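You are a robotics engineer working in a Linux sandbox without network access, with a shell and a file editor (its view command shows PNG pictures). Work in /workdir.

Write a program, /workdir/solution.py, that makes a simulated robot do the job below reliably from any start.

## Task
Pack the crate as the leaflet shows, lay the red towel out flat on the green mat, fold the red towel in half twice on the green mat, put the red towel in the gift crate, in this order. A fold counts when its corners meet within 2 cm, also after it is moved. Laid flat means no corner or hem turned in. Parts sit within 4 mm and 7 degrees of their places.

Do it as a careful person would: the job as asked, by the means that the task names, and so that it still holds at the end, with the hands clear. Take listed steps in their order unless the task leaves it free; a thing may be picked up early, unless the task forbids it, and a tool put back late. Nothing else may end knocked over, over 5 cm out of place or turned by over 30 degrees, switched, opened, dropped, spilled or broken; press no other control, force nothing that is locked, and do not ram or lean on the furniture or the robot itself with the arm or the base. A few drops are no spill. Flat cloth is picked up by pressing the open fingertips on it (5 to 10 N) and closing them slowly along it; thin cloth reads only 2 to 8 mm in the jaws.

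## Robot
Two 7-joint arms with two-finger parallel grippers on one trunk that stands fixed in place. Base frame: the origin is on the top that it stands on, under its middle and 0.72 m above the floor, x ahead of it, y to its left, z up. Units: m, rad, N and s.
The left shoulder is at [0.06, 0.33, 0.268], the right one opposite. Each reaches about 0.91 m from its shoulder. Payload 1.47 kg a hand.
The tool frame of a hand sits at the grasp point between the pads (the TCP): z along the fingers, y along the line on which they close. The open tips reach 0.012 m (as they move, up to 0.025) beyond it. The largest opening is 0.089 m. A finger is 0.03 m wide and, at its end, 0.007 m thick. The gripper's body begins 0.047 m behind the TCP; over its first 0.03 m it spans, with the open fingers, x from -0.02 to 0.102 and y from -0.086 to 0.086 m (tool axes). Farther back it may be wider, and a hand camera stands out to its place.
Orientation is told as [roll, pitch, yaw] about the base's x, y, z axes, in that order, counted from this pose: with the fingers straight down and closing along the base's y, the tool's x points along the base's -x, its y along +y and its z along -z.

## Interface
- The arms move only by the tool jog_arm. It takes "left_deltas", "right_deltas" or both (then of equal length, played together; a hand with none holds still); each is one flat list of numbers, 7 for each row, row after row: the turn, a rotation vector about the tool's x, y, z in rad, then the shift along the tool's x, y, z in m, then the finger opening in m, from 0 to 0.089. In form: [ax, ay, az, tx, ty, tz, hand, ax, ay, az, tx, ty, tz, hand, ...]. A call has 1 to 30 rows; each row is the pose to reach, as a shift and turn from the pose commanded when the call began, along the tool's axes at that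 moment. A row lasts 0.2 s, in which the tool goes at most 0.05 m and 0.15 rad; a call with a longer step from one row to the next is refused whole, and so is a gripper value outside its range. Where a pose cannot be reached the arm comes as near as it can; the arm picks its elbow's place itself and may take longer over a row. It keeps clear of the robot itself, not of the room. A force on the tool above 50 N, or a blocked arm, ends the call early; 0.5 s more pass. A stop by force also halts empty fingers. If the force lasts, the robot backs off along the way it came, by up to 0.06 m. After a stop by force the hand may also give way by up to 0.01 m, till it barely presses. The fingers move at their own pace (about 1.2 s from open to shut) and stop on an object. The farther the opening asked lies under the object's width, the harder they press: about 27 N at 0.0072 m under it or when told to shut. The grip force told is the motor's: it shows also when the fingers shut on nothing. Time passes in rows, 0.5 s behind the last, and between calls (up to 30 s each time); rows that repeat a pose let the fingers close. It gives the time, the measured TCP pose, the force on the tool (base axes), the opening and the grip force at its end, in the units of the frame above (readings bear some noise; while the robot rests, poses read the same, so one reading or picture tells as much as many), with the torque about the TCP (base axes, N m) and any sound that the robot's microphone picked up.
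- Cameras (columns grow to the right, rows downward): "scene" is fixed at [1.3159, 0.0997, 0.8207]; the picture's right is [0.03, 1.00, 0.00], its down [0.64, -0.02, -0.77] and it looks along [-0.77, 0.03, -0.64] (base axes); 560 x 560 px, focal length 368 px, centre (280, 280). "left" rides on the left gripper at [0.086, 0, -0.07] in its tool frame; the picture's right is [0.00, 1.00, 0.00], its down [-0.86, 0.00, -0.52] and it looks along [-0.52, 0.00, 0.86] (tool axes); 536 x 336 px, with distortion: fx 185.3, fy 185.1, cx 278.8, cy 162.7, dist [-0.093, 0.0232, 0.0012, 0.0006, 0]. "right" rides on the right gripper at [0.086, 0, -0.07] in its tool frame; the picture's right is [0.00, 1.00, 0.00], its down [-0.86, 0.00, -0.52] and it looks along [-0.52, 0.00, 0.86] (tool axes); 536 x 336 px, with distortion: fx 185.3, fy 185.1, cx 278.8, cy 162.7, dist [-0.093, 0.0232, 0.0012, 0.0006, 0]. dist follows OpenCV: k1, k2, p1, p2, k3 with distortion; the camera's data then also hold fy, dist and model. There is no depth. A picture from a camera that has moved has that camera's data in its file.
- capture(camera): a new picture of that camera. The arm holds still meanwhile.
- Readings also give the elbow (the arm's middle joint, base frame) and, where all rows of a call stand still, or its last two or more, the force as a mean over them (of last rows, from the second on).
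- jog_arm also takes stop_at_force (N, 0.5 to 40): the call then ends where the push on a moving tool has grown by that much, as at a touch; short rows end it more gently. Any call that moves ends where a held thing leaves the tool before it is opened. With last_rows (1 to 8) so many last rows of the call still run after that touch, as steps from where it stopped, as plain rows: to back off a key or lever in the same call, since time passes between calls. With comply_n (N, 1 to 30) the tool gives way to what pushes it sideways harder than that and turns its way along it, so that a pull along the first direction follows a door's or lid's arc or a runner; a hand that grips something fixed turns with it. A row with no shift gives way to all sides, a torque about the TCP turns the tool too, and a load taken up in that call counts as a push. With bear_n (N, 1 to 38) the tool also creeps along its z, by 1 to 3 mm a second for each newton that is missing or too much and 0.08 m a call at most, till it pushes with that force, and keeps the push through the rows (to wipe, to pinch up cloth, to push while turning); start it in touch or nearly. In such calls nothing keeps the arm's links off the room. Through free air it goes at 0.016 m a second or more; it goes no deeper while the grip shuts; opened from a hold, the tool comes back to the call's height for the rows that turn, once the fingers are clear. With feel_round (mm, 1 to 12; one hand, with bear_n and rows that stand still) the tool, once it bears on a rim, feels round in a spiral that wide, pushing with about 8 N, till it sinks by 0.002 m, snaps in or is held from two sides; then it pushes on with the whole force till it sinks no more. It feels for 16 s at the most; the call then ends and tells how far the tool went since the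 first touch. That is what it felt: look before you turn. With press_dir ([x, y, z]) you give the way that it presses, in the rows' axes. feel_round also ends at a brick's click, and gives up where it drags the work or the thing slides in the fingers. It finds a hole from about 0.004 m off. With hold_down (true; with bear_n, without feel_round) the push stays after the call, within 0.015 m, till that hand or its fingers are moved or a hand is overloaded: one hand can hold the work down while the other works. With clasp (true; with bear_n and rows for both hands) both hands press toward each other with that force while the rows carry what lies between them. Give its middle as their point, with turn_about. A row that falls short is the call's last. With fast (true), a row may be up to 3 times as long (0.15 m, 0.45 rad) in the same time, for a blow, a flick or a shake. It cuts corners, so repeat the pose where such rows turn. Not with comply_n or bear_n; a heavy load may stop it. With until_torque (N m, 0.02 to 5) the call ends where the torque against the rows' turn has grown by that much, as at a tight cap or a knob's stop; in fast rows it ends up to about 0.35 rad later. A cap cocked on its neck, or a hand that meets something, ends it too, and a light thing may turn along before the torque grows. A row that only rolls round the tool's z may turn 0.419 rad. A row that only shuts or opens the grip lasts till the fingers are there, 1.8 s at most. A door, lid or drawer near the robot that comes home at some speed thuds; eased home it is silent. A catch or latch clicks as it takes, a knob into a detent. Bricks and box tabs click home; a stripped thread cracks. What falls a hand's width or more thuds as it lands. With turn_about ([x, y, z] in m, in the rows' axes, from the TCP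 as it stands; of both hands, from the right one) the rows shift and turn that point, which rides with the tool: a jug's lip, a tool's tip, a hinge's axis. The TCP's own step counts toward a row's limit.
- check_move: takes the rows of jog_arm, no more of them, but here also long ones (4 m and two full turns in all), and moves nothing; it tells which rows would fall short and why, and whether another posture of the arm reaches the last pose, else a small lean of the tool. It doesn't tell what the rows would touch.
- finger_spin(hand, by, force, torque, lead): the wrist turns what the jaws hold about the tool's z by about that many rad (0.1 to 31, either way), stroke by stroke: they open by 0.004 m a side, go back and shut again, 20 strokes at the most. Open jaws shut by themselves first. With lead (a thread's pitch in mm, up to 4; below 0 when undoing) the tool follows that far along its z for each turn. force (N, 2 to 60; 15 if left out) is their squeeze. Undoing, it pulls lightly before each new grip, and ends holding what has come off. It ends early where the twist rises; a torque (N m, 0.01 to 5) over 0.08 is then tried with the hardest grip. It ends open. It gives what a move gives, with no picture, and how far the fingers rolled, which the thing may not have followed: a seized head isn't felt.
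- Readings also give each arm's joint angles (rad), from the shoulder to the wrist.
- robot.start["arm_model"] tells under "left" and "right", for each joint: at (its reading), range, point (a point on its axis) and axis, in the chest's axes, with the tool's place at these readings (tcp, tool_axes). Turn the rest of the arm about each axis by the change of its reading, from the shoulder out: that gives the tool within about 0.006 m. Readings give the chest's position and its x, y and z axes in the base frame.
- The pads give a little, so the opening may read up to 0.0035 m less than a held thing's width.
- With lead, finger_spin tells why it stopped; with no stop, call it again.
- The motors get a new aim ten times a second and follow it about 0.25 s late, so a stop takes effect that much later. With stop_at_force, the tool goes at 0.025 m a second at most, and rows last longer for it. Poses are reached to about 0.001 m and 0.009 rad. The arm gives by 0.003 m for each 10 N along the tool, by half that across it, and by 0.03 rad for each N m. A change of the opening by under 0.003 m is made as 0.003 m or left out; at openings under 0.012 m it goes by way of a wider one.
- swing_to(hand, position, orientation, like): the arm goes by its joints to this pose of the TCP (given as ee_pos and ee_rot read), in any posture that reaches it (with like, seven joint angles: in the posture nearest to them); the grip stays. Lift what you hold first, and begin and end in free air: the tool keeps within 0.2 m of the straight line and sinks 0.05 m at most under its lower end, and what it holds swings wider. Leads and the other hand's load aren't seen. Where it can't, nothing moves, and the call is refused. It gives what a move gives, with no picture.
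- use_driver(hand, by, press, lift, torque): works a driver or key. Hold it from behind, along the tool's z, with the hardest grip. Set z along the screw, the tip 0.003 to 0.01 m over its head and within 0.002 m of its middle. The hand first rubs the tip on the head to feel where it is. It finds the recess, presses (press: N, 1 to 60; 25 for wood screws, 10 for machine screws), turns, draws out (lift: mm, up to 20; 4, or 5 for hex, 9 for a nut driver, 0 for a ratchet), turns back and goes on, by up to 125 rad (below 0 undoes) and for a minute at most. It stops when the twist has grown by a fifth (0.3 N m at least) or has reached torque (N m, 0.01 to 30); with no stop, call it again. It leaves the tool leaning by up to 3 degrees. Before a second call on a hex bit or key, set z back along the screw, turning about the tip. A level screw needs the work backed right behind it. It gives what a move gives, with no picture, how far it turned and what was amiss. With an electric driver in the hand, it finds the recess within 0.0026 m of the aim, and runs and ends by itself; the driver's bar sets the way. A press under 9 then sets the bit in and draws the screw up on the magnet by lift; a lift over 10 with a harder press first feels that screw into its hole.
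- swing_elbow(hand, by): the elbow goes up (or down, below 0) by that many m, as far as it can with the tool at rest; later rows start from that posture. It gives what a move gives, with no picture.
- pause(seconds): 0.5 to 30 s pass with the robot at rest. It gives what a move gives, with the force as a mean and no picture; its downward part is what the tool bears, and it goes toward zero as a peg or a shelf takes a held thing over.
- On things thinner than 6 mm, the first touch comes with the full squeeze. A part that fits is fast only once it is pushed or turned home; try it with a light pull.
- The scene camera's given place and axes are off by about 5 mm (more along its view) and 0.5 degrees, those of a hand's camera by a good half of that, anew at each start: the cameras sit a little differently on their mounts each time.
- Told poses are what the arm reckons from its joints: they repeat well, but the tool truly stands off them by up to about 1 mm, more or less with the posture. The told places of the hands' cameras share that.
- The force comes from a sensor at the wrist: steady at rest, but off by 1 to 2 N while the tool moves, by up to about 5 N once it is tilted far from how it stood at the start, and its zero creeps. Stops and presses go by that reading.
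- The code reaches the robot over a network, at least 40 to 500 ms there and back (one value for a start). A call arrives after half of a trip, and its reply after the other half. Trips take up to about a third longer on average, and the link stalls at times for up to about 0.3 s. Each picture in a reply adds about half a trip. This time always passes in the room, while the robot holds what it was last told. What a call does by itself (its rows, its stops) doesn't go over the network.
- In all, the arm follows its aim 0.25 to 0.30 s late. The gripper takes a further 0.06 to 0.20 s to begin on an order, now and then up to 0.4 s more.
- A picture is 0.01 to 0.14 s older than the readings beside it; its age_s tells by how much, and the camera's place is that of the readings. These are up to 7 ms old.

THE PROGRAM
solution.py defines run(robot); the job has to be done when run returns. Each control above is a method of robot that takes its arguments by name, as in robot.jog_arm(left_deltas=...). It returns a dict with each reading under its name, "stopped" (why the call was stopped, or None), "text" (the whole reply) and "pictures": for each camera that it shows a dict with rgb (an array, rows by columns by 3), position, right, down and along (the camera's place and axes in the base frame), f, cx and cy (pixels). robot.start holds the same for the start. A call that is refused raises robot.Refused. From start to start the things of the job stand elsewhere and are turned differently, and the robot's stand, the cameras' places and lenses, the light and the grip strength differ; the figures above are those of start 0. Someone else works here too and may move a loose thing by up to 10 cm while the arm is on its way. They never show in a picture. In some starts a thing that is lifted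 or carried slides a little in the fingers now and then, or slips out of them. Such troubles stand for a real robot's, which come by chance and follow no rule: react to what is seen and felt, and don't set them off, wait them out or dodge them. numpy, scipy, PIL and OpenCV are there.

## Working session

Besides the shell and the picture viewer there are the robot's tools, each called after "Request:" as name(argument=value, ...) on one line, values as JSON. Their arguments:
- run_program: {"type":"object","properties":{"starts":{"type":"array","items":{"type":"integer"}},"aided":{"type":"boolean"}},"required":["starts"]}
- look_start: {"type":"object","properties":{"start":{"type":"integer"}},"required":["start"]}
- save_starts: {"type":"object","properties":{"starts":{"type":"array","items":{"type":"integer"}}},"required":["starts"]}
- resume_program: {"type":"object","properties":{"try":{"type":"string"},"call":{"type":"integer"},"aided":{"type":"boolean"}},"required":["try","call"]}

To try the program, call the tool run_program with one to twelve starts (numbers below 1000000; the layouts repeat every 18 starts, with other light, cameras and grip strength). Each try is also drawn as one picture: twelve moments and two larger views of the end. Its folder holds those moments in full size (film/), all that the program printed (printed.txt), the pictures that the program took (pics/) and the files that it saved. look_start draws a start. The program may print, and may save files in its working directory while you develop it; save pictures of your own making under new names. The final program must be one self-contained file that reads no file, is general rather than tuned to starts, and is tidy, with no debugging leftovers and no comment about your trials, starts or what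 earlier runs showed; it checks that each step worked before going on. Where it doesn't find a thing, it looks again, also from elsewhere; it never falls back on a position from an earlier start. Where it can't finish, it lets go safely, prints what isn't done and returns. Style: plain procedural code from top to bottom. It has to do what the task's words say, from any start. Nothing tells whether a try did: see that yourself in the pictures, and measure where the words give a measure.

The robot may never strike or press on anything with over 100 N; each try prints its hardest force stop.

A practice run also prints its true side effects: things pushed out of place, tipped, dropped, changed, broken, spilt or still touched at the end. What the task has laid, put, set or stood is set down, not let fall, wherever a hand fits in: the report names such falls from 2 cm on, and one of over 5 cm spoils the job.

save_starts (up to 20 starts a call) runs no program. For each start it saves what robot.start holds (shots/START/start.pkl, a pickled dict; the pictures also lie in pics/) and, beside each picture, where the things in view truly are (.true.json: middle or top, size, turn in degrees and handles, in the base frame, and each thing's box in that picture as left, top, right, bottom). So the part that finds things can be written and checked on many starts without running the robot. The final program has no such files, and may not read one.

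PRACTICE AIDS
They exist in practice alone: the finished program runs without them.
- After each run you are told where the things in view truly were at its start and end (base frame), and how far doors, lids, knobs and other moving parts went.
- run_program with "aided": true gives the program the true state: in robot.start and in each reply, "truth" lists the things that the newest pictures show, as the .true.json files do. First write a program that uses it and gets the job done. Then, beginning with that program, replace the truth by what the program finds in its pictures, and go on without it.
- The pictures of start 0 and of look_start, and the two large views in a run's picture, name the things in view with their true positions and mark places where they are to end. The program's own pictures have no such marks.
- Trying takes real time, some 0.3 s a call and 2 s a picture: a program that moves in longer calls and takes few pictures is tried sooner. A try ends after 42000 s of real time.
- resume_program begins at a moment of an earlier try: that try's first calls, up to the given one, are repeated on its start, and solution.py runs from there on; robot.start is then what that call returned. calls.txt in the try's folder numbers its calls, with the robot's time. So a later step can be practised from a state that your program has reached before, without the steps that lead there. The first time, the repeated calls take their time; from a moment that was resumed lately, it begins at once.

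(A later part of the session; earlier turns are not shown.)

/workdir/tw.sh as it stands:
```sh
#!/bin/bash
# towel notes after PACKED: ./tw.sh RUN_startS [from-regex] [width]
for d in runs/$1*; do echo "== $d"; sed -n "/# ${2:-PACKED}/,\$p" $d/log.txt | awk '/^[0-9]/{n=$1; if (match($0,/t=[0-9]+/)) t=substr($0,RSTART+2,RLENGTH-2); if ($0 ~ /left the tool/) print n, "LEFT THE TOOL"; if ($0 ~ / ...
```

```bash
cd /workdir; cat src/a_motion.py; cat dev/h.py; cat solution.py
```

```text
"""Packs the gift crate, lays the towel flat, folds it twice and puts it into the crate."""
from itertools import product

import cv2
import numpy as np
from scipy import ndimage
from scipy.optimize import least_squares
from scipy.spatial.transform import Rotation
from scipy.special import expit

UP = np.array([0.0, 0.0, 1.0])
DOWN_POSE = np.diag([-1.0, 1.0, -1.0])      # tool axes at roll = pitch = yaw = 0
CAMERA_AT = np.array([0.086, 0.0, -0.07])   # hand camera, in the tool frame
HANDS = ("left", "right")
OTHER = {"left": "right", "right": "left"}
SHOULDER = {"left": np.array([0.06, 0.33, 0.268]), "right": np.array([0.06, -0.33, 0.268])}
JOINT_SENSE = {"left": -1, "right": 1}     # the arms mirror each other
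OPEN = 0.089
WRIST = 0.247          # how far the wrist lies behind the grasp point
CARRY_HEIGHT = 0.19    # of a hand that takes a part over the others
SAFE_HEIGHT = 0.34     # of a hand that passes over the leaflet

state = {}      # the robot, its last readings, the openings asked and what was found so far


class Trouble(Exception):
    """A step could not be finished."""


# ---------------------------------------------------------------- geometry

def turn(vector):
    return cv2.Rodrigues(np.asarray(vector, float))[0]


def turn_between(a, b):
    """Rotation vector, in base axes, that takes the axes a to the axes b."""
    return Rotation.from_matrix(b @ a.T).as_rotvec()


def along(angle):
    return np.array([np.cos(angle), np.sin(angle), 0.0])


def heading(vector):
    return np.arctan2(vector[1], vector[0])


def norm(vector):
    return float(np.linalg.norm(vector))


def unit(vector):
    return vector / max(norm(vector), 1e-9)


def wrap(angle, period=2 * np.pi):
    return (angle + period / 2) % period - period / 2


def at_height(point, z):
    return np.array([point[0], point[1], z])


def tool_axes(yaw, lean=(0, 0, 0)):
    """Fingers down at that yaw, then tipped toward the level vector lean by its length."""
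    return turn(np.cross(lean, UP)) @ turn(yaw * UP) @ DOWN_POSE


def yaw_and_lean(axes):
    fingers = axes[:, 2]
    lean = unit(at_height(fingers, 0)) * np.arccos(np.clip(-fingers[2], -1, 1))
    return heading(-(turn(np.cross(UP, lean)) @ axes)[:, 0]), lean


# ---------------------------------------------------------------- moving the arms

def pose(hand):
    now = state["now"]
    axes = Rotation.from_euler("xyz", now[hand + "_ee_rot"]).as_matrix() @ DOWN_POSE
    return np.array(now[hand + "_ee_pos"]), axes


def aim(hand):
    return state["aim"].get(hand) or pose(hand)


def opening(hand):
    return state["now"][hand + "_gripper_width"]


def grip_force(hand):
    return state["now"][hand + "_grip_force"]


def force(hand):
    return np.array(state["now"][hand + "_force"])


def wrench(hand):
    return np.array([state["now"][hand + "_force"], state["now"][hand + "_ft_torque"]])


def tip_length(width):
    """How far the fingertips reach beyond the grasp point at an opening."""
    return np.interp(width, [0.015, 0.03, 0.045, 0.06, 0.075, OPEN], [0.025, 0.0247, 0.0235, 0.0212, 0.0172, 0.012])


def bearing_of(hand, place):
    return heading(place[:2] - SHOULDER[hand][:2])


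def distance_of(hand, place):
    return norm(place[:2] - SHOULDER[hand][:2])


def wrist_reach(hand, place, axes):
    return norm(place - WRIST * axes[:, 2] - SHOULDER[hand])


def cramped(hand, place, axes):
    """Whether a pose brings the wrist so near the shoulder that the elbow has to swing down."""
    return wrist_reach(hand, place, axes) < 0.2


def deltas(hand, rows):
    """Rows of (place, axes, opening) in the form that the arm takes; turns may pass half a round."""
    (here, axes), flat, last = aim(hand), [], np.zeros(3)
    for place, row_axes, width in rows:
        twist = axes.T @ turn_between(axes, row_axes)
        last = min(twist, twist - 2 * np.pi * unit(twist), key=lambda other: norm(other - last))
        flat += [*last, *(axes.T @ (place - here)), width]
    return {hand + "_deltas": [float(value) for value in flat]}


def play(paths, **options):
    """Runs rows of (place, axes[, opening]) for one or both hands; tells whether it was stopped."""
    if any(cramped(hand, *row[:2]) and not cramped(hand, *aim(hand)) for hand in paths for row in paths[hand]):
        raise Trouble("a hand would come too near its own base")
    count = max(len(rows) for rows in paths.values())
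    for first in range(0, count, 30):
        orders = {}
        for hand, rows in paths.items():
            part = []
            for row in (rows + rows[-1:] * count)[first:min(first + 30, count)]:
                if len(row) > 2:
                    state["asked"][hand] = row[2]
                part.append((*row[:2], state["asked"][hand]))
            orders.update(deltas(hand, part))
            state["aim"][hand] = part[-1][:2]
        state["now"] = state["robot"].jog_arm(**orders, **options)
        for hand in paths:
            follow_aim(hand, bool(state["now"]["stopped"] or "bear_n" in options))
        if state["now"]["stopped"] or "out of reach" in state["now"]["text"]:
            return True
    return False


def follow_aim(hand, lost):
    """Keeps track of the commanded pose, which the readings only show in coarse steps."""
    (place, axes), (true_place, true_axes) = aim(hand), pose(hand)
    shift, twist = true_place - place, turn_between(axes, true_axes)
    lost = lost or norm(shift) > 0.01 or norm(twist) > 0.06
    share = 1.0 if lost else 0.2 if norm(force(hand)) < 1.5 else 0.0
    state["aim"][hand] = place + share * shift, turn(share * twist) @ axes


def line(start, end, step=0.04, count=None):
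    shift, twist = end[0] - start[0], turn_between(start[1], end[1])
    count = count or int(max(norm(shift) / step, norm(twist) / 0.13)) + 1
    return [(start[0] + shift * k / count, turn(twist * k / count) @ start[1])
            for k in range(1, count + 1)]


def polar(hand, place, axes):
    """A pose about the shoulder. The yaw is counted so that the last joint never meets its stop."""
    out = place - SHOULDER[hand]
    bearing = heading(out)
    yaw, lean = yaw_and_lean(axes)
    return np.r_[norm(out[:2]), bearing, place[2], (yaw - bearing) % (2 * np.pi),
                 (turn(-bearing * UP) @ lean)[:2]]


def arc(hand, start, end, straight=False):
    """Rows that lead round the arm's own base; with straight, they leave the line only where the base is near."""
    a, b = polar(hand, *start), polar(hand, *end)
    wrist = np.pi - JOINT_SENSE[hand] * state["now"][hand + "_joint angles"][6]
    a[3] = wrist + wrap(a[3] - wrist)
    for count in range(1, 300):
        rows = []
        for k in range(count + 1):
            reach, bearing, z, yaw, lean_x, lean_y = a + (b - a) * k / count
            if straight:
                chord = start[0] + (end[0] - start[0]) * k / count
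                reach, bearing = max(distance_of(hand, chord), min(reach, 0.28)), bearing_of(hand, chord)
            rows.append((at_height(SHOULDER[hand] + reach * along(bearing), z),
                         tool_axes(yaw + bearing, turn(bearing * UP) @ [lean_x, lean_y, 0])))
        if all(norm(q[0] - p[0]) < 0.04 and norm(turn_between(p[1], q[1])) < 0.13
               for p, q in zip(rows, rows[1:])):
            return rows[1:]


def move(hand, place, axes=None, width=None, step=0.04, **options):
    if width is not None:
        state["asked"][hand] = width
    start = aim(hand)
    return play({hand: line(start, (place, start[1] if axes is None else axes), step)}, **options)


def raised(hand, place, axes, height):
    """A pose at that height at least; it is drawn toward the base if the arm would else be stretched."""
    high, most = at_height(place, max(height, place[2])), max(0.66, wrist_reach(hand, place, axes))
    while wrist_reach(hand, high, axes) > most and distance_of(hand, high) > 0.3:
        high = high - 0.01 * along(bearing_of(hand, place))
    return high, axes


def travel(hand, place, axes, height=None, width=None):
    """Up to a clear height, round the base, and down to the place. A part is carried over the table."""
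    if width is not None:
        state["asked"][hand] = width
    mend_posture(hand)
    start = aim(hand)
    if height is None:
        height = max(CARRY_HEIGHT, start[0][2])
    lifted, above = raised(hand, *start, height), raised(hand, place, axes, height)
    rows = line(start, lifted) if height > start[0][2] + 0.002 else []
    rows += arc(hand, lifted, above, straight=bool(state["places"]) and grip_force(hand) > 5)
    rows += line(above, (place, axes)) if above[0][2] > place[2] + 0.002 else []
    if play({hand: rows}):
        raise Trouble(state["now"]["stopped"] or f"the {hand} arm does not reach that far")
    raise_elbow(hand)


def descend(hand, z, touch, step=0.005):
    """Straight down to z, or till the push has grown by touch; tells whether it met something."""
    place, axes = aim(hand)
    touched = move(hand, at_height(place, z), step=step, stop_at_force=touch)
    if touched:
        place, axes = line((place, axes), pose(hand), count=2)[0]
        state["aim"][hand] = at_height(place, pose(hand)[0][2]), axes
    return touched


def rise(hand, z):
    move(hand, at_height(aim(hand)[0], max(z, aim(hand)[0][2])))


def set_fingers(hand, width):
    play({hand: [(*aim(hand), width)]})


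def can_reach(hand, place, axes):
    rows = arc(hand, aim(hand), (at_height(place, max(place[2], 0.15)), axes))
    rows = rows[::-1][::len(rows) // 10 + 1][::-1] + [(place, axes)]
    orders = deltas(hand, [(*row, state["asked"][hand]) for row in rows])
    return "short" not in state["robot"].check_move(**orders)["text"]


def wrist_turn(hand, place, yaw):
    """How far a yaw at that place turns the wrist from the middle of its range."""
    return abs(wrap(yaw - bearing_of(hand, place) - np.pi))


def raise_elbow(hand):
    """Brings an elbow that has swung out sideways back over the line from shoulder to wrist."""
    place, axes = pose(hand)
    sideways = np.cross(UP, unit(at_height(place - WRIST * axes[:, 2] - SHOULDER[hand], 0)))
    if abs((np.array(state["now"][hand + "_elbow"]) - SHOULDER[hand]) @ sideways) > 0.06:
        state["now"] = state["robot"].swing_elbow(hand=hand, by=0.3)
        follow_aim(hand, True)


def mend_posture(hand):
    """Turns back an upper arm that has swung round its shoulder: from there the elbow would sink."""
    if abs(state["now"][hand + "_joint angles"][2]) < np.pi / 2:
        return
    out = at_height(aim(hand)[0] - SHOULDER[hand], 0)
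    rise(hand, 0.2)
    move(hand, aim(hand)[0] + max(0.0, 0.34 - norm(out)) * unit(out))
    now, joints = state["now"], state["now"][hand + "_joint angles"]
    like = [float(JOINT_SENSE[hand] * heading(out)), 0.0, 0.0, joints[3], 0.0, joints[5], joints[6]]
    try:
        state["now"] = state["robot"].swing_to(hand=hand, position=list(now[hand + "_ee_pos"]),
                                               orientation=list(now[hand + "_ee_rot"]), like=like)
    except state["robot"].Refused:
        return
    follow_aim(hand, True)
"dev harness: builds the solution from src/ and logs each call"
import glob,time,numpy as np,pickle
np.set_printoptions(precision=4,suppress=True,linewidth=170)
LOG=[]
class Spy:
    def __init__(s,robot): s.r=robot; s.Refused=robot.Refused; s.start=robot.start; s.truth=robot.start.get('truth'); s.f=open('log.txt','a'); s.n=0
    def __getattr__(s,name):
        def call(**kw):
            t=time.time(); s.n+=1
            try: r=getattr(s.r,name)(**kw)
            except s.r.Refused as e:
                print(s.n,name,'REFUSED',e,file=s.f,flush=True); raise
            if 'truth' in r: s.truth=r['truth']
            if name=='capture': print(s.n,name,kw,file=s.f,flush=True); return r
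            if name=='check_move': print(s.n,name,r['text'],file=s.f,flush=True); return r
            extra=[l for l in r['text'].split('\n') if not l.startswith(('time_s','left_','right_','chest','left joints','right joints'))]
            hs=[h for h in('left','right') if h+'_deltas' in kw or kw.get('hand')==h] or ['left','right']
            o={k:v for k,v in kw.items() if 'deltas' not in k and k not in('like','position','orientation','hand')}
            for h in hs:
                print(f"{s.n} {name[:5]} t={r['time_s']} ({time.time()-t:.0f}) {h[0]} n={len(kw.get(h+'_deltas',[]))//7} p={r[h+'_ee_pos']} r={r[h+'_ee_rot']} F={r[h+'_force']} T={r[h+'_ft_torque']} w={r[h+'_gripper_width']} g={r[h+'_grip_force']} q={np.round(r[h+'_joint angles'],2).tolist()}",o or '',extra or '',file=s.f,flush=True)
            return r
        return call
    def note(s,*a): print('#',*a,file=s.f,flush=True)
def source(): return '\n\n'.join(open(f).read() for f in sorted(glob.glob('/workdir/src/*.py')))
exec(compile(source(),'src','exec'),globals())
def init(robot):
    spy=Spy(robot); st=robot.start
    state.update(robot=spy,now=st,aim={},places={},feet={},tried=[],chance=np.random.default_rng(0),mount={h:np.zeros(6) for h in HANDS},gains={h:np.ones(3) for h in HANDS},asked={h:(min(OPEN,st[h+'_gripper_width']) if st[h+'_grip_force']<3 else 0.0) for h in HANDS},
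        shoulder={'left':np.array([.06,.33,.268]),'right':np.array([.06,-.33,.268])})
    mod=pickle.load(open('/workdir/shots/0/start.pkl','rb'))['arm_model']
    state['sense']={h:np.sign(np.dot(mod[h]['axis'][6],mod[h]['tool_axes'][2])) for h in HANDS}
    return spy
def note(*a): state['robot'].note(*a)
def thing(name): return [t for t in state['robot'].truth if t['name']==name]
s_=np.sqrt(.5); U=np.array([-s_,s_,0]); V=np.array([s_,s_,0]); MAT=np.array([0.29,0.368,0.003])
def M(u,v,z=0.): return MAT+u*U+v*V+z*UP
def toM(p): d=np.array(p)-MAT; return np.array([d@U,d@V,d[2]])
rad=np.radians
def corners():
    t=thing('red towel')
    return (' '.join('(%d,%d,%d)'%tuple(np.round(toM(c)*1e3)) for c in t[0]['own_corners']),t[0]['lies_open'],t[0]['top_z']) if t else None
def packed(robot):
    r=init(robot); state.update(pickle.load(open('/workdir/dev/state0.pkl','rb')))
    state['mat']=np.array([0.29,0.368,rad(135)]); state['hanging']=M(-0.15,0.05); return r
def shot(c='scene'):
    state['robot'].capture(camera=c); note('towel',corners())
def bare(robot):
    r=init(robot); state['mat']=np.array([0.29,0.368,rad(135)]); state['hanging']=M(-0.15,0.02)
    P=look_round({'right':[40]}); park('right'); P+=look_round({'left':[15]}); balance_colours(P); return r
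def guarded(f):
    def run(robot):
        try: f(robot)
        except Exception as e:
            import traceback; note('FAILED',repr(e),[(x.name,x.lineno) for x in traceback.extract_tb(e.__traceback__)][1:5])
    return run

def mm(p): return '(%d,%d,%d)'%tuple(np.round(toM(p)*1e3))
def stroke(hand,a,b,axes,gap):
    off=-0.025*axes[:,2]+(gap+0.007*abs(axes[2,1])+0.015*abs(axes[2,0]))*UP
    move(hand,a+off+0.05*UP,axes,0.0); move(hand,a+off,step=0.015)
    move(hand,b+off,step=0.01); move(hand,b+off-0.04*axes[:,2]); shot(hand)
def resumed(robot):
    r=packed(robot); state['mount']['left'][:]=0; state['gains']={h:np.ones(3) for h in HANDS}; return r
def tilt(axes,lean): return turn(np.cross(lean,UP))@axes
def ext(w): return np.interp(w,[0.015,0.03,0.045,0.06,0.075,0.089],[0.025,0.0247,0.0235,0.0212,0.0172,0.0121])
def spread():
    c=np.array(thing('red towel')[0]['own_corners']); return round(1e3*max(norm(a-b) for a in c for b in c))
def sweep(hand,middle,axes,span,end=0.0,shift=np.zeros(3),press=7):
    tips=lambda w,z: at_height(middle+(span-w)/2*shift,z)-ext(w)*axes[:,2]
    travel(hand,tips(span,0.03),axes,0.12,span); descend(hand,0.015,3,step=0.0015)
    z=(aim(hand)[0]+ext(span)*axes[:,2])[2]
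    ws=np.r_[[span]*3,np.linspace(span,end,int((span-end)/0.005)+1)[1:],[end]*2]
    play({hand:[(tips(w,z),axes,w) for w in ws]},bear_n=press); note('swept',hand,opening(hand),force(hand),state['now'][hand+'_grip_force'])
    rise(hand,0.045)
def variant():
    "pops the next line of dev/queue.txt"
    L=open('/workdir/dev/queue.txt').read().split('\n'); open('/workdir/dev/queue.txt','w').write('\n'.join(L[1:])); note('variant',L[0]); return L[0]

import os,re
START=int(re.findall(r'start(\d+)',os.getcwd())[-1]) if 'start' in os.getcwd() else -1
KEEP=('mount','gains','mat','crate','hanging')
def keep(): os.makedirs('/workdir/dev/cal',exist_ok=True); pickle.dump({k:state[k] for k in KEEP},open(f'/workdir/dev/cal/{START}.pkl','wb'))
def resumed(robot):
    r=init(robot); state.update(pickle.load(open(f'/workdir/dev/cal/{START}.pkl','rb'))); return r
def bare(robot):
    r=init(robot); P=survey(robot.start); state['hanging']=on_mat(-0.15,0.02); keep(); state['P']=P; return r
def part(name):
    return [(t['centre'],t['yaw'],t['tilt'],t['foot_top_z'][0]) for t in thing(name.replace("first ","").replace("second ",""))]

def rel():
    t=thing('red towel')
    if not t: return None
    c=np.array([toM(p) for p in t[0]['own_corners']])*1e3
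    return ' '.join('(%d,%d,%d)'%tuple(p) for p in np.round(np.r_[c[:1],c[1:]-c[0]*[1,1,0]])), spread()
def toM(p):
    d=np.array(p)-on_mat(0,0); return np.array([d@way(1,0),d@way(0,1),d[2]])
def thing(name): return [t for t in state['robot'].truth or [] if t['name']==name]
def spread():
    t=thing('red towel')
    if not t: return None
    c=np.array(t[0]['own_corners']); return round(1e3*max(norm(a-b) for a in c for b in c))
import sys; sys.path.insert(0,'/workdir')
from dev.h import *
def C(): return np.array([toM(p) for p in thing('red towel')[0]['own_corners']])
def squeeze(h,tip,inward,idx,depth=0.02,span=0.08):
    for k in range(3):
        gather(h,tip+depth*inward,-inward,span,above=0.03); rise(h,0.07); look(h); note('lifted',corners())
        if (C()[idx,2]>0.015).all(): return
        move(h,at_height(aim(h)[0],0.034)+0.008*inward,step=0.015); set_fingers(h,0.04); rise(h,0.06); note('back',corners())
        c=C()[idx]; tip=M(*c[np.argmin(c[:,2])][:2])
    raise Trouble('no')
@guarded
def run(robot):
    r=resumed(robot); h='left'; i1,i2=unit(U-V),unit(-U-V)
    squeeze(h,M(-0.218,0.075),i1,[1,2])
    K=M(*C()[3][:2]); end=K+0.026*i2
    for u,z,f in ((-0.12,0.11,-U+1.5*V),(-0.02,0.15,V),(0.08,0.11,U+1.5*V)):
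        move(h,M(u,0.066,z),tool_axes(heading(-f)),step=0.025)
    move(h,at_height(end,0.05),tool_axes(heading(i2)),step=0.02); move(h,at_height(end,0.036),step=0.01); note('over',corners()); look(h)
    set_fingers(h,0.04); rise(h,0.09); set_fingers(h,0.08); look(h); note('folded',corners(),spread()); shot()
    squeeze(h,M(*C()[3][:2]),i2,[0,1,2,3])
    move(h,at_height(aim(h)[0],0.036)+0.02*U,step=0.01); set_fingers(h,0.03); rise(h,0.09); set_fingers(h,0.08); look(h); note('end',corners(),spread())
```

```bash
cd /workdir; for d in runs/*/; do f=$d/log.txt; [ -f $f ] && echo "$(basename $d): $(grep -o "'bear_n': [0-9.]*" $f | sort | uniq -c | awk '{printf "%s×%s ",$3,$1}')"; done | grep '×' | awk -F'_start' '{print}' | cut -c1-90 | head -150
```

```text
026_start0: 7.0×1 
027_start0: 7.0×1 
027_start2: 7.0×1 
027_start4: 7.0×1 
028_start0: 7.0×1 
028_start2: 7.0×1 
028_start4: 7.0×1 
029_start0: 7.0×2 
029_start2: 7.0×2 
030_start0: 7.0×2 
030_start2: 7.0×2 
030_start4: 7.0×2 
032_start4: 7.0×1 
033_start4: 7.0×1 
034_start4: 7.0×2 
037_start4: 7.0×1 
038_start4: 7.0×2 
039_start4: 3.0×2 7.0×2 
040_start4: 3.0×4 7.0×2 
042_start4: 7.0×2 
043_start4: 7.0×2 
044_start4: 7.0×1 
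045_start4: 10×16 5.0×4 
046_start4: 7×1 7.0×1 
047_start4: 7×1 7.0×2 
048_start4: 7×8 
049_start4: 7×3 
050_start4: 7×1 
054_start2: 7.0×3 
054_start4: 7.0×3 
054_start5: 7.0×1 
055_start2: 7.0×1 
055_start4: 7.0×2 
055_start5: 7.0×4 
056_start4: 7×1 
057_start4: 7×1 
058_start4: 7×1 
059_start4: 7×1 
061_start5: 7.0×4 
062_start5: 7.0×6 
064_start5: 7.0×2 
065_start5: 7.0×4 
066_start5: 7.0×2 
067_start5: 4.0×2 7.0×2 
068_start1: 7.0×1 
068_start2: 7.0×2 
068_start4: 7.0×2 
068_start5: 7.0×2 
069_start1: 7.0×15 
069_start2: 7.0×13 
069_start4: 7.0×10 
069_start5: 7.0×5 
070_start1: 7.0×10 
070_start2: 7.0×3 
070_start3: 7.0×1 
070_start4: 7.0×14 
071_start1: 7.0×18 
071_start2: 7.0×17 
071_start3: 7.0×10 
071_start4: 7.0×4 
071_start6: 7.0×14 
071_start8: 7.0×16 
072_start1: 6.5×3 
073_start1: 6.5×4 
073_start2: 6.5×3 
074_start1: 6.5×8 
074_start3: 6.5×9 
074_start4: 6.5×6 
074_start5: 6.5×6 
074_start6: 6.5×7 
074_start8: 6.5×8 
075_start10: 6.5×8 
075_start12: 6.5×2 
075_start13: 6.5×5 
075_start15: 6.5×7 
075_start16: 6.5×9 
075_start9: 6.5×9 
076_start13: 6.5×2 
077_start13: 6.5×2 
078_start13: 6.5×7 
079_start13: 6.5×8 
080_start13: 6.5×3 
081_start13: 6.5×3 
082_start13: 6.5×2 
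083_start13: 4.0×1 6.5×2 
084_start13: 4.0×1 6.5×2 
085_start13: 4.0×1 6.5×2 
086_start13: 4.0×1 6.5×3 
087_start13: 4.0×1 6.5×3 
088_start13: 15×1 4×2 
089_start13: 4.0×2 6.5×3 
090_start13: 4.0×1 6.5×2 
091_start13: 4.0×1 6.5×4 
092_start13: 4.0×1 6.5×3 
094_start13: 4.0×3 6.5×4 
095_start13: 4.0×1 6.5×4 
096_start13: 4.0×1 6.5×3 
097_start13: 4.0×2 6.5×5 
098_start13: 4.0×2 6.5×5 
099_start13: 6.5×2 
100_start13: 4.0×1 6.5×5 
102_start13: 4.0×2 6.5×1 
103_start13: 6.5×1 
104_start13: 6.5×1 
105_start13: 6.5×1 
106_start13: 6.5×1 
107_start13: 6.5×1 
108_start13: 6.5×1 
109_start13: 6.5×1 
110_start13: 6.5×1 
111_start13: 6.5×1 
115_start200: 4.0×1 6.5×9 
115_start201: 4.0×1 6.5×8 
115_start202: 6.5×19 
115_start203: 4.0×1 6.5×14 
116_start201: 6.5×2 
117_start201: 6.5×5 
```

```bash
cd /workdir; ls bak; ls dev; ls runs | tail -30; df -h . | tail -1; ./tw.sh 115_start201 | tail -40 | cut -c1-200
```

```text
071
074
077
085
091
097
098
111
113
114
__pycache__
cal
corn.py
corn2.py
corn3.py
crate_fit.npy
data
e_towel_old.txt
e_towel_old2.txt
ed.py
fall.py
fit.py
h.py
heaps.py
hems.pkl
hems.py
hems2.py
hems3.py
kin.py
last.py
leaf.py
leaf2.py
lint.py
loc.py
maps.py
off.py
post.py
queue.txt
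rows.py
rows2.py
rows3.py
state0.pkl
strip.py
t1.py
t2.py
t3.py
t4.py
t5.py
t6.py
t7.py
tools.py
x.py
108_start13
109_start13
110_start13
111_start13
112_start100
112_start101
112_start102
112_start103
112_start104
112_start105
112_start106
112_start107
112_start108
112_start109
112_start110
112_start115
113_start120
113_start121
113_start122
113_start123
113_start124
113_start125
114_start126
114_start133
115_start200
115_start201
115_start202
115_start203
116_start201
117_start201
/dev/vda        252G  2.5G   79G   3% /
  PACKED
163 374 map ((-26,84,2) (57,5,1) (-91,43,48) (-169,107,1), 0.22, 0.061)
166 377 map ((-26,84,2) (57,5,1) (-91,43,48) (-169,107,1), 0.22, 0.061)
185 426 lowest (-162,-41,420) 0.449 ((-161,54,656) (-158,-40,409) (-130,-13,493) (-184,20,868), 0.12, 0.871)
193 443 taut 0.399 ((-113,164,222) (-294,-89,374) (-175,41,163) (-40,235,352), 0.19, 0.407)
199 454 laid ((-50,128,7) (-140,-237,32) (-189,4,1) (101,69,9), 0.51, 0.056)
207 470 map ((-14,118,5) (-140,-237,32) (-189,4,1) (170,74,19), 0.53, 0.055)
207 470 pair (-188,5,2) (174,75,2) 0.53 0.61
207 470 pair (-125,-220,2) (127,102,2) 0.66 0.72
207 470 pair (-125,-220,2) (-14,119,2) 0.7 0.49
207 470 hem (-125,-220,2) (-14,119,2) False
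222 503 taut 0.347 ((58,181,403) (-216,-72,425) (-184,-76,189) (90,173,187), 0.15, 0.448)
227 513 laid ((182,3,9) (-151,-132,35) (-213,3,1) (159,123,1), 0.69, 0.053)
234 525 map ((198,-5,4) (-132,-85,45) (-214,2,1) (159,123,1), 0.7, 0.048)
234 525 spread (4,-33,0) [0.3933 0.1991] 0.971 [0.0045 0.0333 0.0063 0.0049]
234 525 pair (-112,-168,2) (161,122,2) 0.68 0.64
234 525 pair (-214,2,2) (161,122,2) 1.0 0.17
234 525 hem (-214,2,2) (161,122,2) True
239 LEFT THE TOOL
259 576 taut 0.371 ((164,111,85) (-197,-35,97) (-204,-23,329) (169,122,327), 0.07, 0.353)
264 587 laid ((181,176,1) (-212,163,1) (-208,-75,7) (191,-67,3), 0.89, 0.027)
271 601 map ((181,176,1) (-212,163,1) (-206,-107,11) (189,-97,14), 1.0, 0.017)
271 601 spread (-13,35,0) [0.3936 0.2756] 1.002 [0.005 0.003 0.003 0.01 ]
271 601 spread (-13,35,0) [0.3936 0.2756] 1.002 [0.005 0.003 0.003 0.01 ]
271 601 FLAT ((181,176,1) (-212,163,1) (-206,-107,11) (189,-97,14), 1.0, 0.017)
277 LEFT THE TOOL
301 669 map ((177,84,5) (-218,74,4) (-218,76,1) (179,82,1), 0.52, 0.013)
301 669 folded (-19,17,0) [-0.0009  0.0017] 0.988 397
301 669 strip [1.4 1.5 1.8 2.5 2.7 3.2 3.3 3.4 3.7 3.8 3.9 4.4]
306 680 drawn ((176,84,5) (-214,74,4) (-218,76,1) (179,82,1), 0.52, 0.013)
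309 683 map ((176,84,5) (-214,74,4) (-218,76,1) (179,82,1), 0.52, 0.013)
309 683 folded (-20,17,0) [-0.0021 -0.0011] 0.995 397
309 683 strip [ 5.9  6.6  6.8  6.9  7.3  7.9  8.3  8.3  9.   9.2  9.2 10.1]
311 686 hem (-20,84,0) (-20,87,0)
319 700 tent ((147,107,4) (-187,91,4) (-207,86,1) (166,94,1), 0.48, 0.063)
320 700 under -86.51581
342 751 map ((-119,87,17) (-143,110,1) (-182,82,1) (-145,79,3), 0.26, 0.035)
342 751 folded (-76,27,0) [0.0202 0.0004] 0.948 66
342 751 TROUBLE the corners of the fold do not meet ((-119,87,17) (-143,110,1) (-182,82,1) (-145,79,3), 0.26, 0.035)
342 751 FAILED Trouble(the corners of the fold do not meet) [(run, 5), (put_towel_away, 2082), (fold_again, 2039), (measure_fold, 1957)]
```

```bash
cd /workdir; cut -c1-260 runs/088_start13/log.txt | head -50; for r in 089 090 091; do echo == $r; grep '^#' runs/${r}_start13/log.txt | cut -c1-170 | head -24; done
```

```text
1 jog_a t=461.1 (3) l n=15 p=[0.147, 0.6487, 0.3401] r=[0.002, 0.0, -1.838] F=[0.5, -0.1, -0.1] T=[0.0, 0.08, -0.01] w=0.0888 g=0.0 q=[-0.39, -0.68, -0.64, 2.17, -0.38, 1.55, 0.4]  
2 swing t=462.6 (1) l n=0 p=[0.147, 0.6486, 0.3398] r=[0.002, 0.0, -1.838] F=[0.4, 0.1, -0.2] T=[-0.02, 0.07, -0.01] w=0.0888 g=0.1 q=[-0.95, -0.52, -0.27, 2.19, -0.13, 1.46, 0.14] {'by': 0.3} ['left hand out of reach, approached as far as the arm can: row 1']
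3 jog_a t=464.3 (1) l n=1 p=[0.1447, 0.6491, 0.3405] r=[0.002, 0.0, -1.829] F=[0.3, 0.0, -0.5] T=[0.0, 0.05, -0.01] w=0.0888 g=0.0 q=[-0.95, -0.53, -0.27, 2.19, -0.13, 1.47, 0.14]  
4 jog_a t=468.0 (3) r n=15 p=[0.3915, 0.0468, 0.3413] r=[0.0, 0.0, -2.296] F=[0.1, 0.2, 0.3] T=[0.0, 0.0, 0.01] w=0.0284 g=0.2 q=[0.54, 0.09, 0.33, 1.62, -0.03, 1.44, 0.02]  
5 jog_a t=471.0 (3) r n=12 p=[0.2241, 0.2779, 0.062] r=[0.0, 0.003, -2.358] F=[0.1, -0.2, 0.3] T=[0.04, 0.0, 0.0] w=0.0 g=20.2 q=[1.03, 0.76, 0.37, 1.49, -0.31, 0.95, 0.7]  
6 jog_a t=474.3 (9) r n=14 p=[0.2243, 0.2784, 0.0303] r=[0.0, 0.003, -2.358] F=[-0.2, -0.6, 1.7] T=[0.06, -0.03, 0.0] w=0.0 g=20.1 q=[1.04, 0.81, 0.35, 1.49, -0.33, 0.89, 0.71] {'stop_at_force': 3.0} ["stopped in row 13 (right hand): the force on the tool chan
7 jog_a t=476.0 (9) r n=5 p=[0.2244, 0.2784, 0.03] r=[0.0, 0.003, -2.358] F=[-0.3, -1.3, 3.9] T=[0.02, -0.01, 0.0] w=0.0 g=19.8 q=[1.04, 0.81, 0.35, 1.49, -0.33, 0.89, 0.71] {'bear_n': 4, 'hold_down': True} 
8 pause t=477.6 (8) l n=0 p=[0.1447, 0.6491, 0.3404] r=[0.002, 0.0, -1.829] F=[0.2, 0.0, -0.5] T=[0.0, 0.03, 0.0] w=0.0888 g=0.0 q=[-0.95, -0.53, -0.27, 2.19, -0.13, 1.47, 0.14] {'seconds': 1.0} 
8 pause t=477.6 (8) r n=0 p=[0.2244, 0.2784, 0.03] r=[0.0, 0.003, -2.358] F=[-0.4, -1.5, 3.8] T=[0.03, -0.02, 0.0] w=0.0 g=19.7 q=[1.04, 0.81, 0.35, 1.49, -0.33, 0.89, 0.71] {'seconds': 1.0} 
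9 capture {'camera': 'scene'}
# towel ('(-8,153,2) (-11,153,1) (-11,-120,1) (-8,-122,2)', 0.5, 0.016)
# [-0.4 -1.5  3.8]
10 jog_a t=478.7 (5) r n=1 p=[0.2241, 0.2775, 0.0567] r=[0.0, 0.003, -2.358] F=[0.3, -0.3, 0.1] T=[0.07, 0.04, 0.01] w=0.0 g=20.3 q=[1.03, 0.77, 0.36, 1.49, -0.31, 0.94, 0.7]  
11 pause t=479.8 (1) l n=0 p=[0.1447, 0.6491, 0.3404] r=[0.002, 0.0, -1.829] F=[0.1, -0.1, -0.5] T=[0.02, 0.01, -0.01] w=0.0888 g=0.0 q=[-0.95, -0.53, -0.27, 2.19, -0.13, 1.47, 0.14] {'seconds': 0.5} 
11 pause t=479.8 (1) r n=0 p=[0.2243, 0.2781, 0.0576] r=[0.0, 0.003, -2.358] F=[-0.1, -0.2, 0.0] T=[0.05, -0.02, 0.01] w=0.0 g=20.1 q=[1.03, 0.77, 0.36, 1.49, -0.31, 0.94, 0.7] {'seconds': 0.5} 
12 capture {'camera': 'scene'}
# towel ('(-8,153,2) (-11,153,1) (-11,-121,1) (-7,-120,11)', 0.51, 0.016)
13 jog_a t=483.1 (8) r n=14 p=[0.2244, 0.2787, 0.0301] r=[0.0, 0.003, -2.358] F=[0.4, -0.4, 1.3] T=[0.08, 0.02, 0.0] w=0.0 g=20.4 q=[1.04, 0.81, 0.35, 1.49, -0.33, 0.89, 0.71] {'stop_at_force': 3.0} ["stopped in row 12 (right hand): the force on the tool chang
14 jog_a t=484.7 (8) r n=5 p=[0.2244, 0.2788, 0.0298] r=[0.0, 0.003, -2.358] F=[-0.1, -1.3, 3.8] T=[0.03, 0.0, -0.01] w=0.0 g=19.6 q=[1.04, 0.81, 0.35, 1.49, -0.33, 0.89, 0.71] {'bear_n': 4, 'hold_down': True} 
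15 pause t=495.5 (51) l n=0 p=[0.1447, 0.6491, 0.3404] r=[0.002, 0.0, -1.829] F=[0.4, -0.1, -0.5] T=[0.01, 0.06, -0.01] w=0.0888 g=0.1 q=[-0.95, -0.53, -0.27, 2.19, -0.13, 1.47, 0.14] {'seconds': 10.0} 
15 pause t=495.5 (51) r n=0 p=[0.2244, 0.2788, 0.0298] r=[0.0, 0.003, -2.358] F=[0.1, -1.3, 3.6] T=[0.04, 0.02, 0.0] w=0.0 g=19.8 q=[1.04, 0.81, 0.35, 1.49, -0.33, 0.89, 0.71] {'seconds': 10.0} 
16 capture {'camera': 'scene'}
# towel ('(-8,153,2) (-11,153,1) (-11,-121,1) (-7,-122,2)', 0.5, 0.016)
# [ 0.1 -1.3  3.6]
17 jog_a t=496.8 (5) r n=1 p=[0.2242, 0.278, 0.058] r=[0.0, 0.003, -2.36] F=[0.3, -0.5, 0.1] T=[0.1, 0.03, 0.0] w=0.0 g=19.8 q=[1.03, 0.76, 0.36, 1.49, -0.31, 0.94, 0.7]  
18 pause t=497.9 (1) l n=0 p=[0.1447, 0.6491, 0.3404] r=[0.002, 0.0, -1.829] F=[0.3, -0.2, -0.6] T=[0.03, 0.04, -0.01] w=0.0888 g=0.0 q=[-0.95, -0.53, -0.27, 2.19, -0.13, 1.47, 0.14] {'seconds': 0.5} 
18 pause t=497.9 (1) r n=0 p=[0.224, 0.278, 0.0578] r=[0.0, 0.003, -2.358] F=[0.1, -0.5, 0.0] T=[0.1, 0.01, 0.0] w=0.0 g=19.9 q=[1.03, 0.76, 0.36, 1.49, -0.31, 0.94, 0.7] {'seconds': 0.5} 
19 capture {'camera': 'scene'}
# towel ('(-8,153,2) (-11,153,1) (-11,-122,1) (-7,-120,11)', 0.5, 0.016)
20 jog_a t=501.2 (8) r n=14 p=[0.2239, 0.2781, 0.0303] r=[0.0, 0.003, -2.358] F=[0.0, -0.4, 1.6] T=[0.1, 0.0, 0.01] w=0.0 g=20.0 q=[1.04, 0.81, 0.35, 1.49, -0.32, 0.89, 0.71] {'stop_at_force': 3.0} ["stopped in row 12 (right hand): the force on the tool change
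21 jog_a t=502.8 (9) r n=5 p=[0.2243, 0.2799, 0.0297] r=[-0.002, 0.009, -2.36] F=[-1.4, -6.3, 15.9] T=[-0.08, -0.02, -0.01] w=0.0 g=20.2 q=[1.04, 0.81, 0.35, 1.49, -0.33, 0.88, 0.71] {'bear_n': 15, 'hold_down': True} 
22 pause t=508.4 (18) l n=0 p=[0.1447, 0.649, 0.3405] r=[0.002, 0.0, -1.829] F=[0.2, -0.2, -0.5] T=[0.02, 0.03, -0.01] w=0.0888 g=0.0 q=[-0.95, -0.53, -0.27, 2.19, -0.13, 1.47, 0.14] {'seconds': 5.0} 
22 pause t=508.4 (18) r n=0 p=[0.2243, 0.2799, 0.0297] r=[-0.002, 0.009, -2.36] F=[-1.2, -6.4, 16.0] T=[-0.08, 0.0, -0.01] w=0.0 g=20.0 q=[1.04, 0.81, 0.35, 1.49, -0.33, 0.88, 0.71] {'seconds': 5.0} 
23 capture {'camera': 'scene'}
# towel ('(-8,153,2) (-11,153,1) (-11,-121,0) (-6,-120,1)', 0.5, 0.016)
# [-1.2 -6.4 16. ]
24 jog_a t=509.6 (4) r n=1 p=[0.2242, 0.2784, 0.0496] r=[0.0, 0.003, -2.358] F=[0.1, -0.4, -0.2] T=[0.08, -0.01, 0.0] w=0.0 g=19.8 q=[1.04, 0.78, 0.36, 1.49, -0.31, 0.93, 0.7]  
25 pause t=510.8 (1) l n=0 p=[0.1447, 0.6491, 0.3404] r=[0.002, 0.0, -1.829] F=[0.2, -0.2, -0.5] T=[0.03, 0.03, 0.0] w=0.0888 g=0.0 q=[-0.95, -0.53, -0.27, 2.19, -0.13, 1.47, 0.14] {'seconds': 0.5} 
25 pause t=510.8 (1) r n=0 p=[0.2242, 0.2782, 0.0502] r=[0.0, 0.003, -2.358] F=[0.0, -0.1, 0.1] T=[0.04, -0.01, 0.0] w=0.0 g=20.3 q=[1.04, 0.78, 0.36, 1.49, -0.31, 0.93, 0.7] {'seconds': 0.5} 
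26 capture {'camera': 'scene'}
# towel ('(-8,153,2) (-11,153,1) (-11,-122,1) (-7,-120,11)', 0.5, 0.016)
27 jog_a t=516.0 (5) r n=21 p=[0.2346, 0.2684, 0.0227] r=[-0.002, 0.004, -0.002] F=[0.4, -0.4, -0.3] T=[0.06, 0.05, 0.01] w=0.0888 g=0.1 q=[0.75, 0.94, 0.73, 1.5, -0.7, 0.98, -1.47]  
28 swing t=517.3 (4) r n=0 p=[0.2348, 0.2686, 0.0236] r=[0.0, 0.005, -0.002] F=[0.1, -0.2, 0.4] T=[0.03, 0.01, 0.01] w=0.0888 g=0.0 q=[1.03, 0.8, 0.33, 1.53, -0.31, 0.87, -1.68] {'by': 0.3} ['right hand out of reach, approached as far as the arm can: row 1']
29 capture {'camera': 'right'}
# towel ('(-8,153,2) (-11,153,1) (-11,-122,1) (-7,-120,11)', 0.5, 0.016)
== 089
# towel ('(-4,148,1) (-11,153,1) (-13,-119,1) (-11,-123,17)', 0.5, 0.02)
# drawn ('(-9,145,2) (-11,153,1) (-13,-119,1) (-20,-123,16)', 0.52, 0.019)
# hem (-6,16,0) (-5,16,0)
# gathered left (-18,16,0) 0.0024 27.5
# tent ('(6,123,2) (6,127,1) (3,-98,1) (-1,-91,17)', 0.46, 0.061)
# gathered right (-198,16,0) 0.002 27.9
# hangs ('(-77,148,43) (-68,154,40) (-69,151,41) (-61,124,50)', 0.11, 0.183)
# map ('(-47,103,6) (-40,106,5) (-35,101,4) (-38,92,1)', 0.26, 0.026)
# folded (-69,-10,0) [-0.0017  0.0035] 0.993 15
# towel ('(-47,103,6) (-40,106,5) (-35,101,4) (-38,92,1)', 0.26, 0.026)
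# gathered left (-44,80,0) 0.006 28.1
# held ('(-45,102,50) (-45,98,24) (-41,96,23) (-40,86,11)', 0.22, 0.057) 43
# towel ('(283,-8,60) (287,-8,35) (288,-8,33) (291,4,20)', 0.2, 0.066)
# towel ('(292,1,45) (296,1,19) (297,1,17) (301,13,5)', 0.21, 0.052)
# stowed ('(275,-1,30) (286,-7,3) (293,-6,8) (296,16,3)', 0.24, 0.039) 38
# in crate (378,59,0) (385,64,-3) [0.1913 0.1363]
# patted ('(270,1,5) (280,-11,3) (295,-9,4) (294,17,3)', 0.26, 0.029) 32
== 090
# drawn ('(-12,151,3) (-11,153,1) (-12,-121,1) (-16,-117,13)', 0.52, 0.016)
# hem (-6,16,0) (-6,16,0)
# gathered left (-19,16,0) 0.0027 28.2
# tent ('(4,127,3) (4,127,1) (4,-97,1) (0,-93,12)', 0.46, 0.059)
# gathered right (-198,16,0) 0.002 28.2
# hangs ('(-131,169,42) (-125,175,39) (-124,173,40) (-109,154,47)', 0.1, 0.185)
# map ('(-87,138,6) (-86,140,4) (-82,137,3) (-81,126,1)', 0.25, 0.031)
# folded (-80,22,0) [-0.0032 -0.0008] 0.993 16
# towel ('(-87,138,6) (-86,140,4) (-82,137,3) (-81,126,1)', 0.25, 0.031)
# towel ('(-87,138,6) (-86,140,4) (-82,137,3) (-81,126,1)', 0.25, 0.031)
# touched 0.008800000000000002 ('(-86,136,6) (-86,140,4) (-82,137,3) (-81,126,1)', 0.26, 0.032)
# towel ('(-83,131,6) (-86,140,6) (-82,137,4) (-81,126,1)', 0.25, 0.028)
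# held 0.0112 25.4 ('(-83,131,6) (-86,140,6) (-82,137,4) (-81,126,1)', 0.25, 0.03) 16
# towel ('(-90,88,93) (-71,121,2) (-67,112,1) (-70,100,93)', 0.13, 0.233)
# 98
# towel ('(342,-33,90) (409,105,3) (372,116,3) (308,-21,97)', 0.16, 0.231)
# 187
# towel ('(325,32,21) (415,132,3) (375,149,2) (310,32,3)', 0.19, 0.057)
# 145
# stowed ('(322,30,21) (414,133,3) (376,146,3) (309,30,3)', 0.21, 0.054) 147
== 091
# drawn ('(-12,151,3) (-11,153,1) (-12,-121,1) (-16,-117,13)', 0.52, 0.016)
# hem (-6,16,0) (-7,16,0)
# gathered left (-19,16,0) 0.0027 28.3
# tent ('(4,128,3) (4,129,1) (3,-98,1) (-1,-95,12)', 0.47, 0.056)
# gathered right (-198,16,0) 0.0024 27.6
# hangs ('(-135,169,40) (-126,180,37) (-126,175,38) (-113,150,43)', 0.11, 0.188)
# map ('(-86,137,6) (-85,144,5) (-83,141,3) (-86,126,1)', 0.26, 0.026)
# folded (-78,23,0) [-0.0022  0.0042] 0.992 19
# touched 0.008115642718469401 ('(-86,137,7) (-85,144,6) (-83,141,3) (-86,126,1)', 0.26, 0.025)
# [[ 0.7535 -1.1968  5.4   ]
# towel ('(-66,128,18) (-65,129,11) (-66,125,8) (-72,116,0)', 0.24, 0.028)
# [[ 0.0931  3.5681  4.9   ]
# held 0.012 26.1 ('(-60,125,21) (-61,124,19) (-61,122,15) (-74,112,1)', 0.24, 0.032) 28
# towel ('(-71,-7,288) (-91,41,12) (-93,39,1) (-19,40,46)', 0.14, 0.295)
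# towel ('(465,141,291) (489,209,-52) (558,221,-145) (462,101,49)', 0.13, 0.307)
# towel ('(281,26,21) (396,215,-119) (474,245,-191) (344,165,41)', 0.21, 0.06)
# 360
# stowed ('(311,24,3) (378,211,-143) (442,227,-231) (322,170,32)', 0.19, 0.059) 336
# patted ('(315,23,3) (376,211,-145) (439,226,-233) (320,171,31)', 0.18, 0.06) 335
```

```bash
cd /workdir; for r in 092 093 094 095 096 097 098 099 100 101 102; do echo == $r; grep '^#' runs/${r}_start13/log.txt | grep -v -E 'drawn|hem \(|tent|hangs|drape|map|strip' | cut -c3-130 | head -22; done
```

```text
== 092
gathered left (-19,16,0) 0.0027 27.8
gathered right (-198,16,0) 0.0024 6.3
folded (-82,28,0) [-0.0037  0.0035] 0.993 16
gathered left (-167,-7,0) 0.0044 27.7
held ('(-107,124,5) (-100,133,4) (-95,132,3) (-85,127,1)', 0.21, 0.065) 23
towel ('(-49,78,181) (-54,74,165) (-52,73,151) (-32,43,144)', 0.11, 0.32)
towel ('(270,109,184) (281,101,174) (283,107,160) (286,147,151)', 0.11, 0.33)
towel ('(270,110,114) (281,103,105) (283,109,90) (285,148,81)', 0.11, 0.261)
towel ('(301,64,30) (292,62,16) (284,60,18) (293,136,3)', 0.15, 0.161)
stowed ('(323,-2,6) (311,-4,5) (306,2,5) (370,129,3)', 0.23, 0.045) 146
== 093
FAILED Trouble('the right arm could not go where it was sent') [('run', 7), ('pinch', 1102), ('gather', 1081), ('approach', 1056
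== 094
gathered right (-25,-107,0) 0.0024 27.8
towel ('(7,136,1) (-11,153,1) (-11,-109,16) (-16,-107,46)', 0.5, 0.049)
towel ('(8,133,1) (-9,151,1) (-16,-124,1) (-11,-141,13)', 0.52, 0.02)
uncurled ('(8,133,1) (-9,151,1) (-16,-124,1) (-11,-141,13)', 0.52, 0.02)
gathered left (-18,16,0) 0.002 28.4
top only ('(18,109,1) (-9,151,1) (-8,-117,5) (-1,-112,13)', 0.5, 0.057)
released ('(17,112,1) (-9,151,1) (-8,-117,5) (-1,-114,12)', 0.5, 0.031)
gathered left (-21,16,0) 0.0027 20.0
top only ('(24,82,1) (-9,151,1) (-5,-115,5) (6,-91,11)', 0.49, 0.074)
released ('(25,84,1) (-9,151,1) (-6,-115,5) (4,-93,11)', 0.49, 0.03)
gathered left (-22,16,0) 0.0024 27.9
top only ('(23,59,1) (-9,151,1) (-6,-115,5) (5,-84,11)', 0.49, 0.059)
released ('(26,76,1) (-9,151,1) (-6,-115,5) (4,-86,11)', 0.49, 0.031)
FAILED Trouble('the lower layer was not caught') [('run', 13), ('fold_again', 1577), ('pinch_open_end', 1564)]
== 095
gathered left (-19,16,0) 0.0032 27.7
gathered right (-198,16,0) 0.002 27.8
folded (-82,27,0) [0.     0.0048] 0.97 17
gathered left (-171,-10,0) 0.002 28.1
held ('(-85,139,6) (-79,148,4) (-79,140,3) (-76,132,1)', 0.25, 0.052) 17
towel ('(223,15,1) (255,57,-1) (232,-38,144) (267,0,121)', 0.11, 0.315)
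towel ('(223,18,1) (238,58,5) (230,-43,75) (288,-13,52)', 0.16, 0.246)
towel ('(230,16,4) (242,49,6) (312,-15,35) (303,19,6)', 0.26, 0.144)
stowed ('(247,-8,43) (253,30,56) (368,74,27) (347,70,5)', 0.4, 0.059) 147
== 096
gathered left (-16,137,0) 0.0024 28.2
gathered right (-16,-87,0) 0.0024 27.8
folded (-107,31,0) [0.0001 0.0021] 0.997 278
gathered left (-26,38,0) 0.0008 27.8
FAILED Trouble('the lower layer was not caught') [('run', 6), ('fold_again', 1571), ('pinch_open_end', 1557)]
== 097
gathered left (-10,137,0) 0.0024 27.7
gathered right (-13,-87,0) 0.0024 28.1
folded (-116,20,0) [ 0.0009 -0.0001] 1.0 274
folded (-118,21,0) [-0.0007 -0.0009] 1.0 272
folded (-119,20,0) [-0.0005 -0.0015] 0.999 272
gathered left (-31,25,0) 0.0027 27.8
gathered right (-209,24,0) 0.002 21.6
folded (-80,26,0) [-0.0013  0.005 ] 0.989 18
gathered left (-81,-68,0) 0.0048 28.5
held ('(-81,129,6) (-78,135,4) (-74,129,2) (-67,125,1)', 0.21, 0.058) 15
towel ('(-86,153,151) (-98,144,134) (-96,140,137) (-74,95,120)', 0.12, 0.316)
towel ('(561,179,163) (549,190,146) (547,189,149) (511,135,133)', 0.12, 0.329)
('(562,179,103) (549,190,86) (547,189,89) (511,134,74)', 0.12, 0.269)
towel ('(530,158,73) (518,169,55) (516,168,59) (479,115,43)', 0.12, 0.238)
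towel ('(502,137,40) (488,137,6) (475,141,3) (419,79,10)', 0.14, 0.15)
('(471,119,3) (463,136,9) (453,137,5) (414,62,3)', 0.21, 0.062)
('(461,116,4) (455,134,9) (445,134,5) (409,56,3)', 0.21, 0.056)
stowed ('(457,116,5) (452,132,9) (441,133,5) (408,52,3)', 0.24, 0.045) 92
== 098
gathered left (-15,137,0) 0.0024 27.6
gathered right (-18,-87,0) 0.0024 27.7
folded (-118,24,0) [0.0002 0.0014] 0.999 276
folded (-123,24,0) [-0.001  -0.0005] 1.0 276
folded (-123,24,0) [-0.0015 -0.    ] 0.998 276
gathered left (-37,29,0) 0.0027 28.2
gathered right (-213,19,0) 0.0024 9.5
folded (-89,26,0) [-0.0022  0.0044] 0.993 13
gathered left (-90,119,0) 0.0068 11.7
held ('(-92,137,45) (-95,136,35) (-95,132,32) (-97,114,5)', 0.21, 0.059) 47
towel ('(331,28,337) (334,30,328) (330,32,324) (317,25,295)', 0.11, 0.346)
towel ('(330,28,237) (333,29,228) (330,31,224) (316,25,194)', 0.12, 0.246)
towel ('(404,78,158) (407,81,149) (405,83,145) (394,78,114)', 0.14, 0.166)
('(473,125,71) (477,128,63) (476,131,59) (468,132,26)', 0.2, 0.076) 46
('(464,120,48) (469,124,40) (466,128,34) (460,129,5)', 0.21, 0.053) 44
stowed ('(466,91,73) (482,141,24) (472,149,14) (470,132,3)', 0.24, 0.085) 83
pressed ('(489,95,17) (494,143,7) (491,150,11) (466,135,3)', 0.26, 0.035) 55
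patted ('(488,98,17) (494,144,7) (491,151,10) (466,135,3)', 0.26, 0.035) 54
== 099
gathered left (154,23,0) 0.0008 28.1
gathered right (-186,27,0) 0.0024 28.5
== 100
gathered left (161,23,0) 0.0024 28.1
gathered right (-193,27,0) 0.0024 28.1
towel ('(164,163,49) (-230,155,57) (-227,134,50) (167,147,47)', 0.18, 0.183)
towel ('(163,165,11) (-226,136,1) (-220,114,1) (164,146,1)', 0.33, 0.108)
folded (-20,19,0) [-0.0011 -0.0028] 0.988 396
folded (-20,18,0) [-0.0013 -0.0045] 0.993 395
gathered left (-21,73,0) 0.004 28.4
under 12.308762
gathered right (-19,-31,0) 0.004 28.5
towel ('(-197,106,52) (-228,103,49) (-211,103,45) (-208,106,42)', 0.08, 0.261)
towel ('(-170,98,6) (-219,102,1) (-205,107,1) (-200,105,1)', 0.1, 0.182)
folded (-67,23,0) [ 0.0053 -0.0054] 0.996 12
gathered left (14,10,0) 0.002 28.1
held ('(-148,88,1) (-142,98,6) (-154,98,3) (-156,95,2)', 0.23, 0.049) 15
0.36 ('(-66,73,1) (-57,86,6) (-74,78,3) (-76,76,2)', 0.23, 0.071) 22
0.24 ('(81,100,1) (95,111,6) (74,107,3) (71,105,2)', 0.21, 0.101) 25
0.15 ('(166,105,1) (181,116,6) (158,113,3) (156,111,2)', 0.22, 0.106) 26
0.07 ('(238,124,30) (255,137,48) (228,134,31) (226,132,29)', 0.23, 0.082) 35
0.015 ('(274,119,11) (293,127,10) (269,122,28) (267,120,28)', 0.25, 0.048) 32
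0.0 ('(287,117,3) (308,126,9) (275,121,6) (272,120,4)', 0.25, 0.041) 37
stowed ('(287,117,3) (308,126,10) (275,121,6) (272,120,4)', 0.27, 0.045) 37
== 101
FAILED Trouble('a hand would come too near its own base') [('run', 32), ('travel', 206), ('play', 127)]
== 102
crest (33,7,0) (27,8,0)
variant pinch_edge('left',seen,out,-out,0.06,-0.015,0.0); note('held',rel()); look('left'); drag(0.1,True)
gathered left (27,8,0) 0.0048 18.8
held ('(-146,89,1) (21,9,5) (-1,10,3) (-4,7,2)', 25)
0.36 ('(-60,81,1) (16,15,5) (-6,8,3) (-7,6,3)', 25)
0.24 ('(78,101,1) (18,12,5) (-4,9,4) (-6,6,3)', 25)
0.15 ('(170,110,1) (14,13,5) (-4,10,3) (-6,6,2)', 22)
0.08 ('(242,115,15) (2,15,44) (-6,8,18) (-7,7,14)', 33)
0.03 ('(272,115,11) (13,8,13) (-2,4,26) (-4,2,26)', 22)
0.0 ('(303,117,3) (13,9,9) (-8,5,6) (-10,4,4)', 24)
stowed ('(302,118,3) (13,7,9) (-8,4,6) (-11,4,4)', 24)
```

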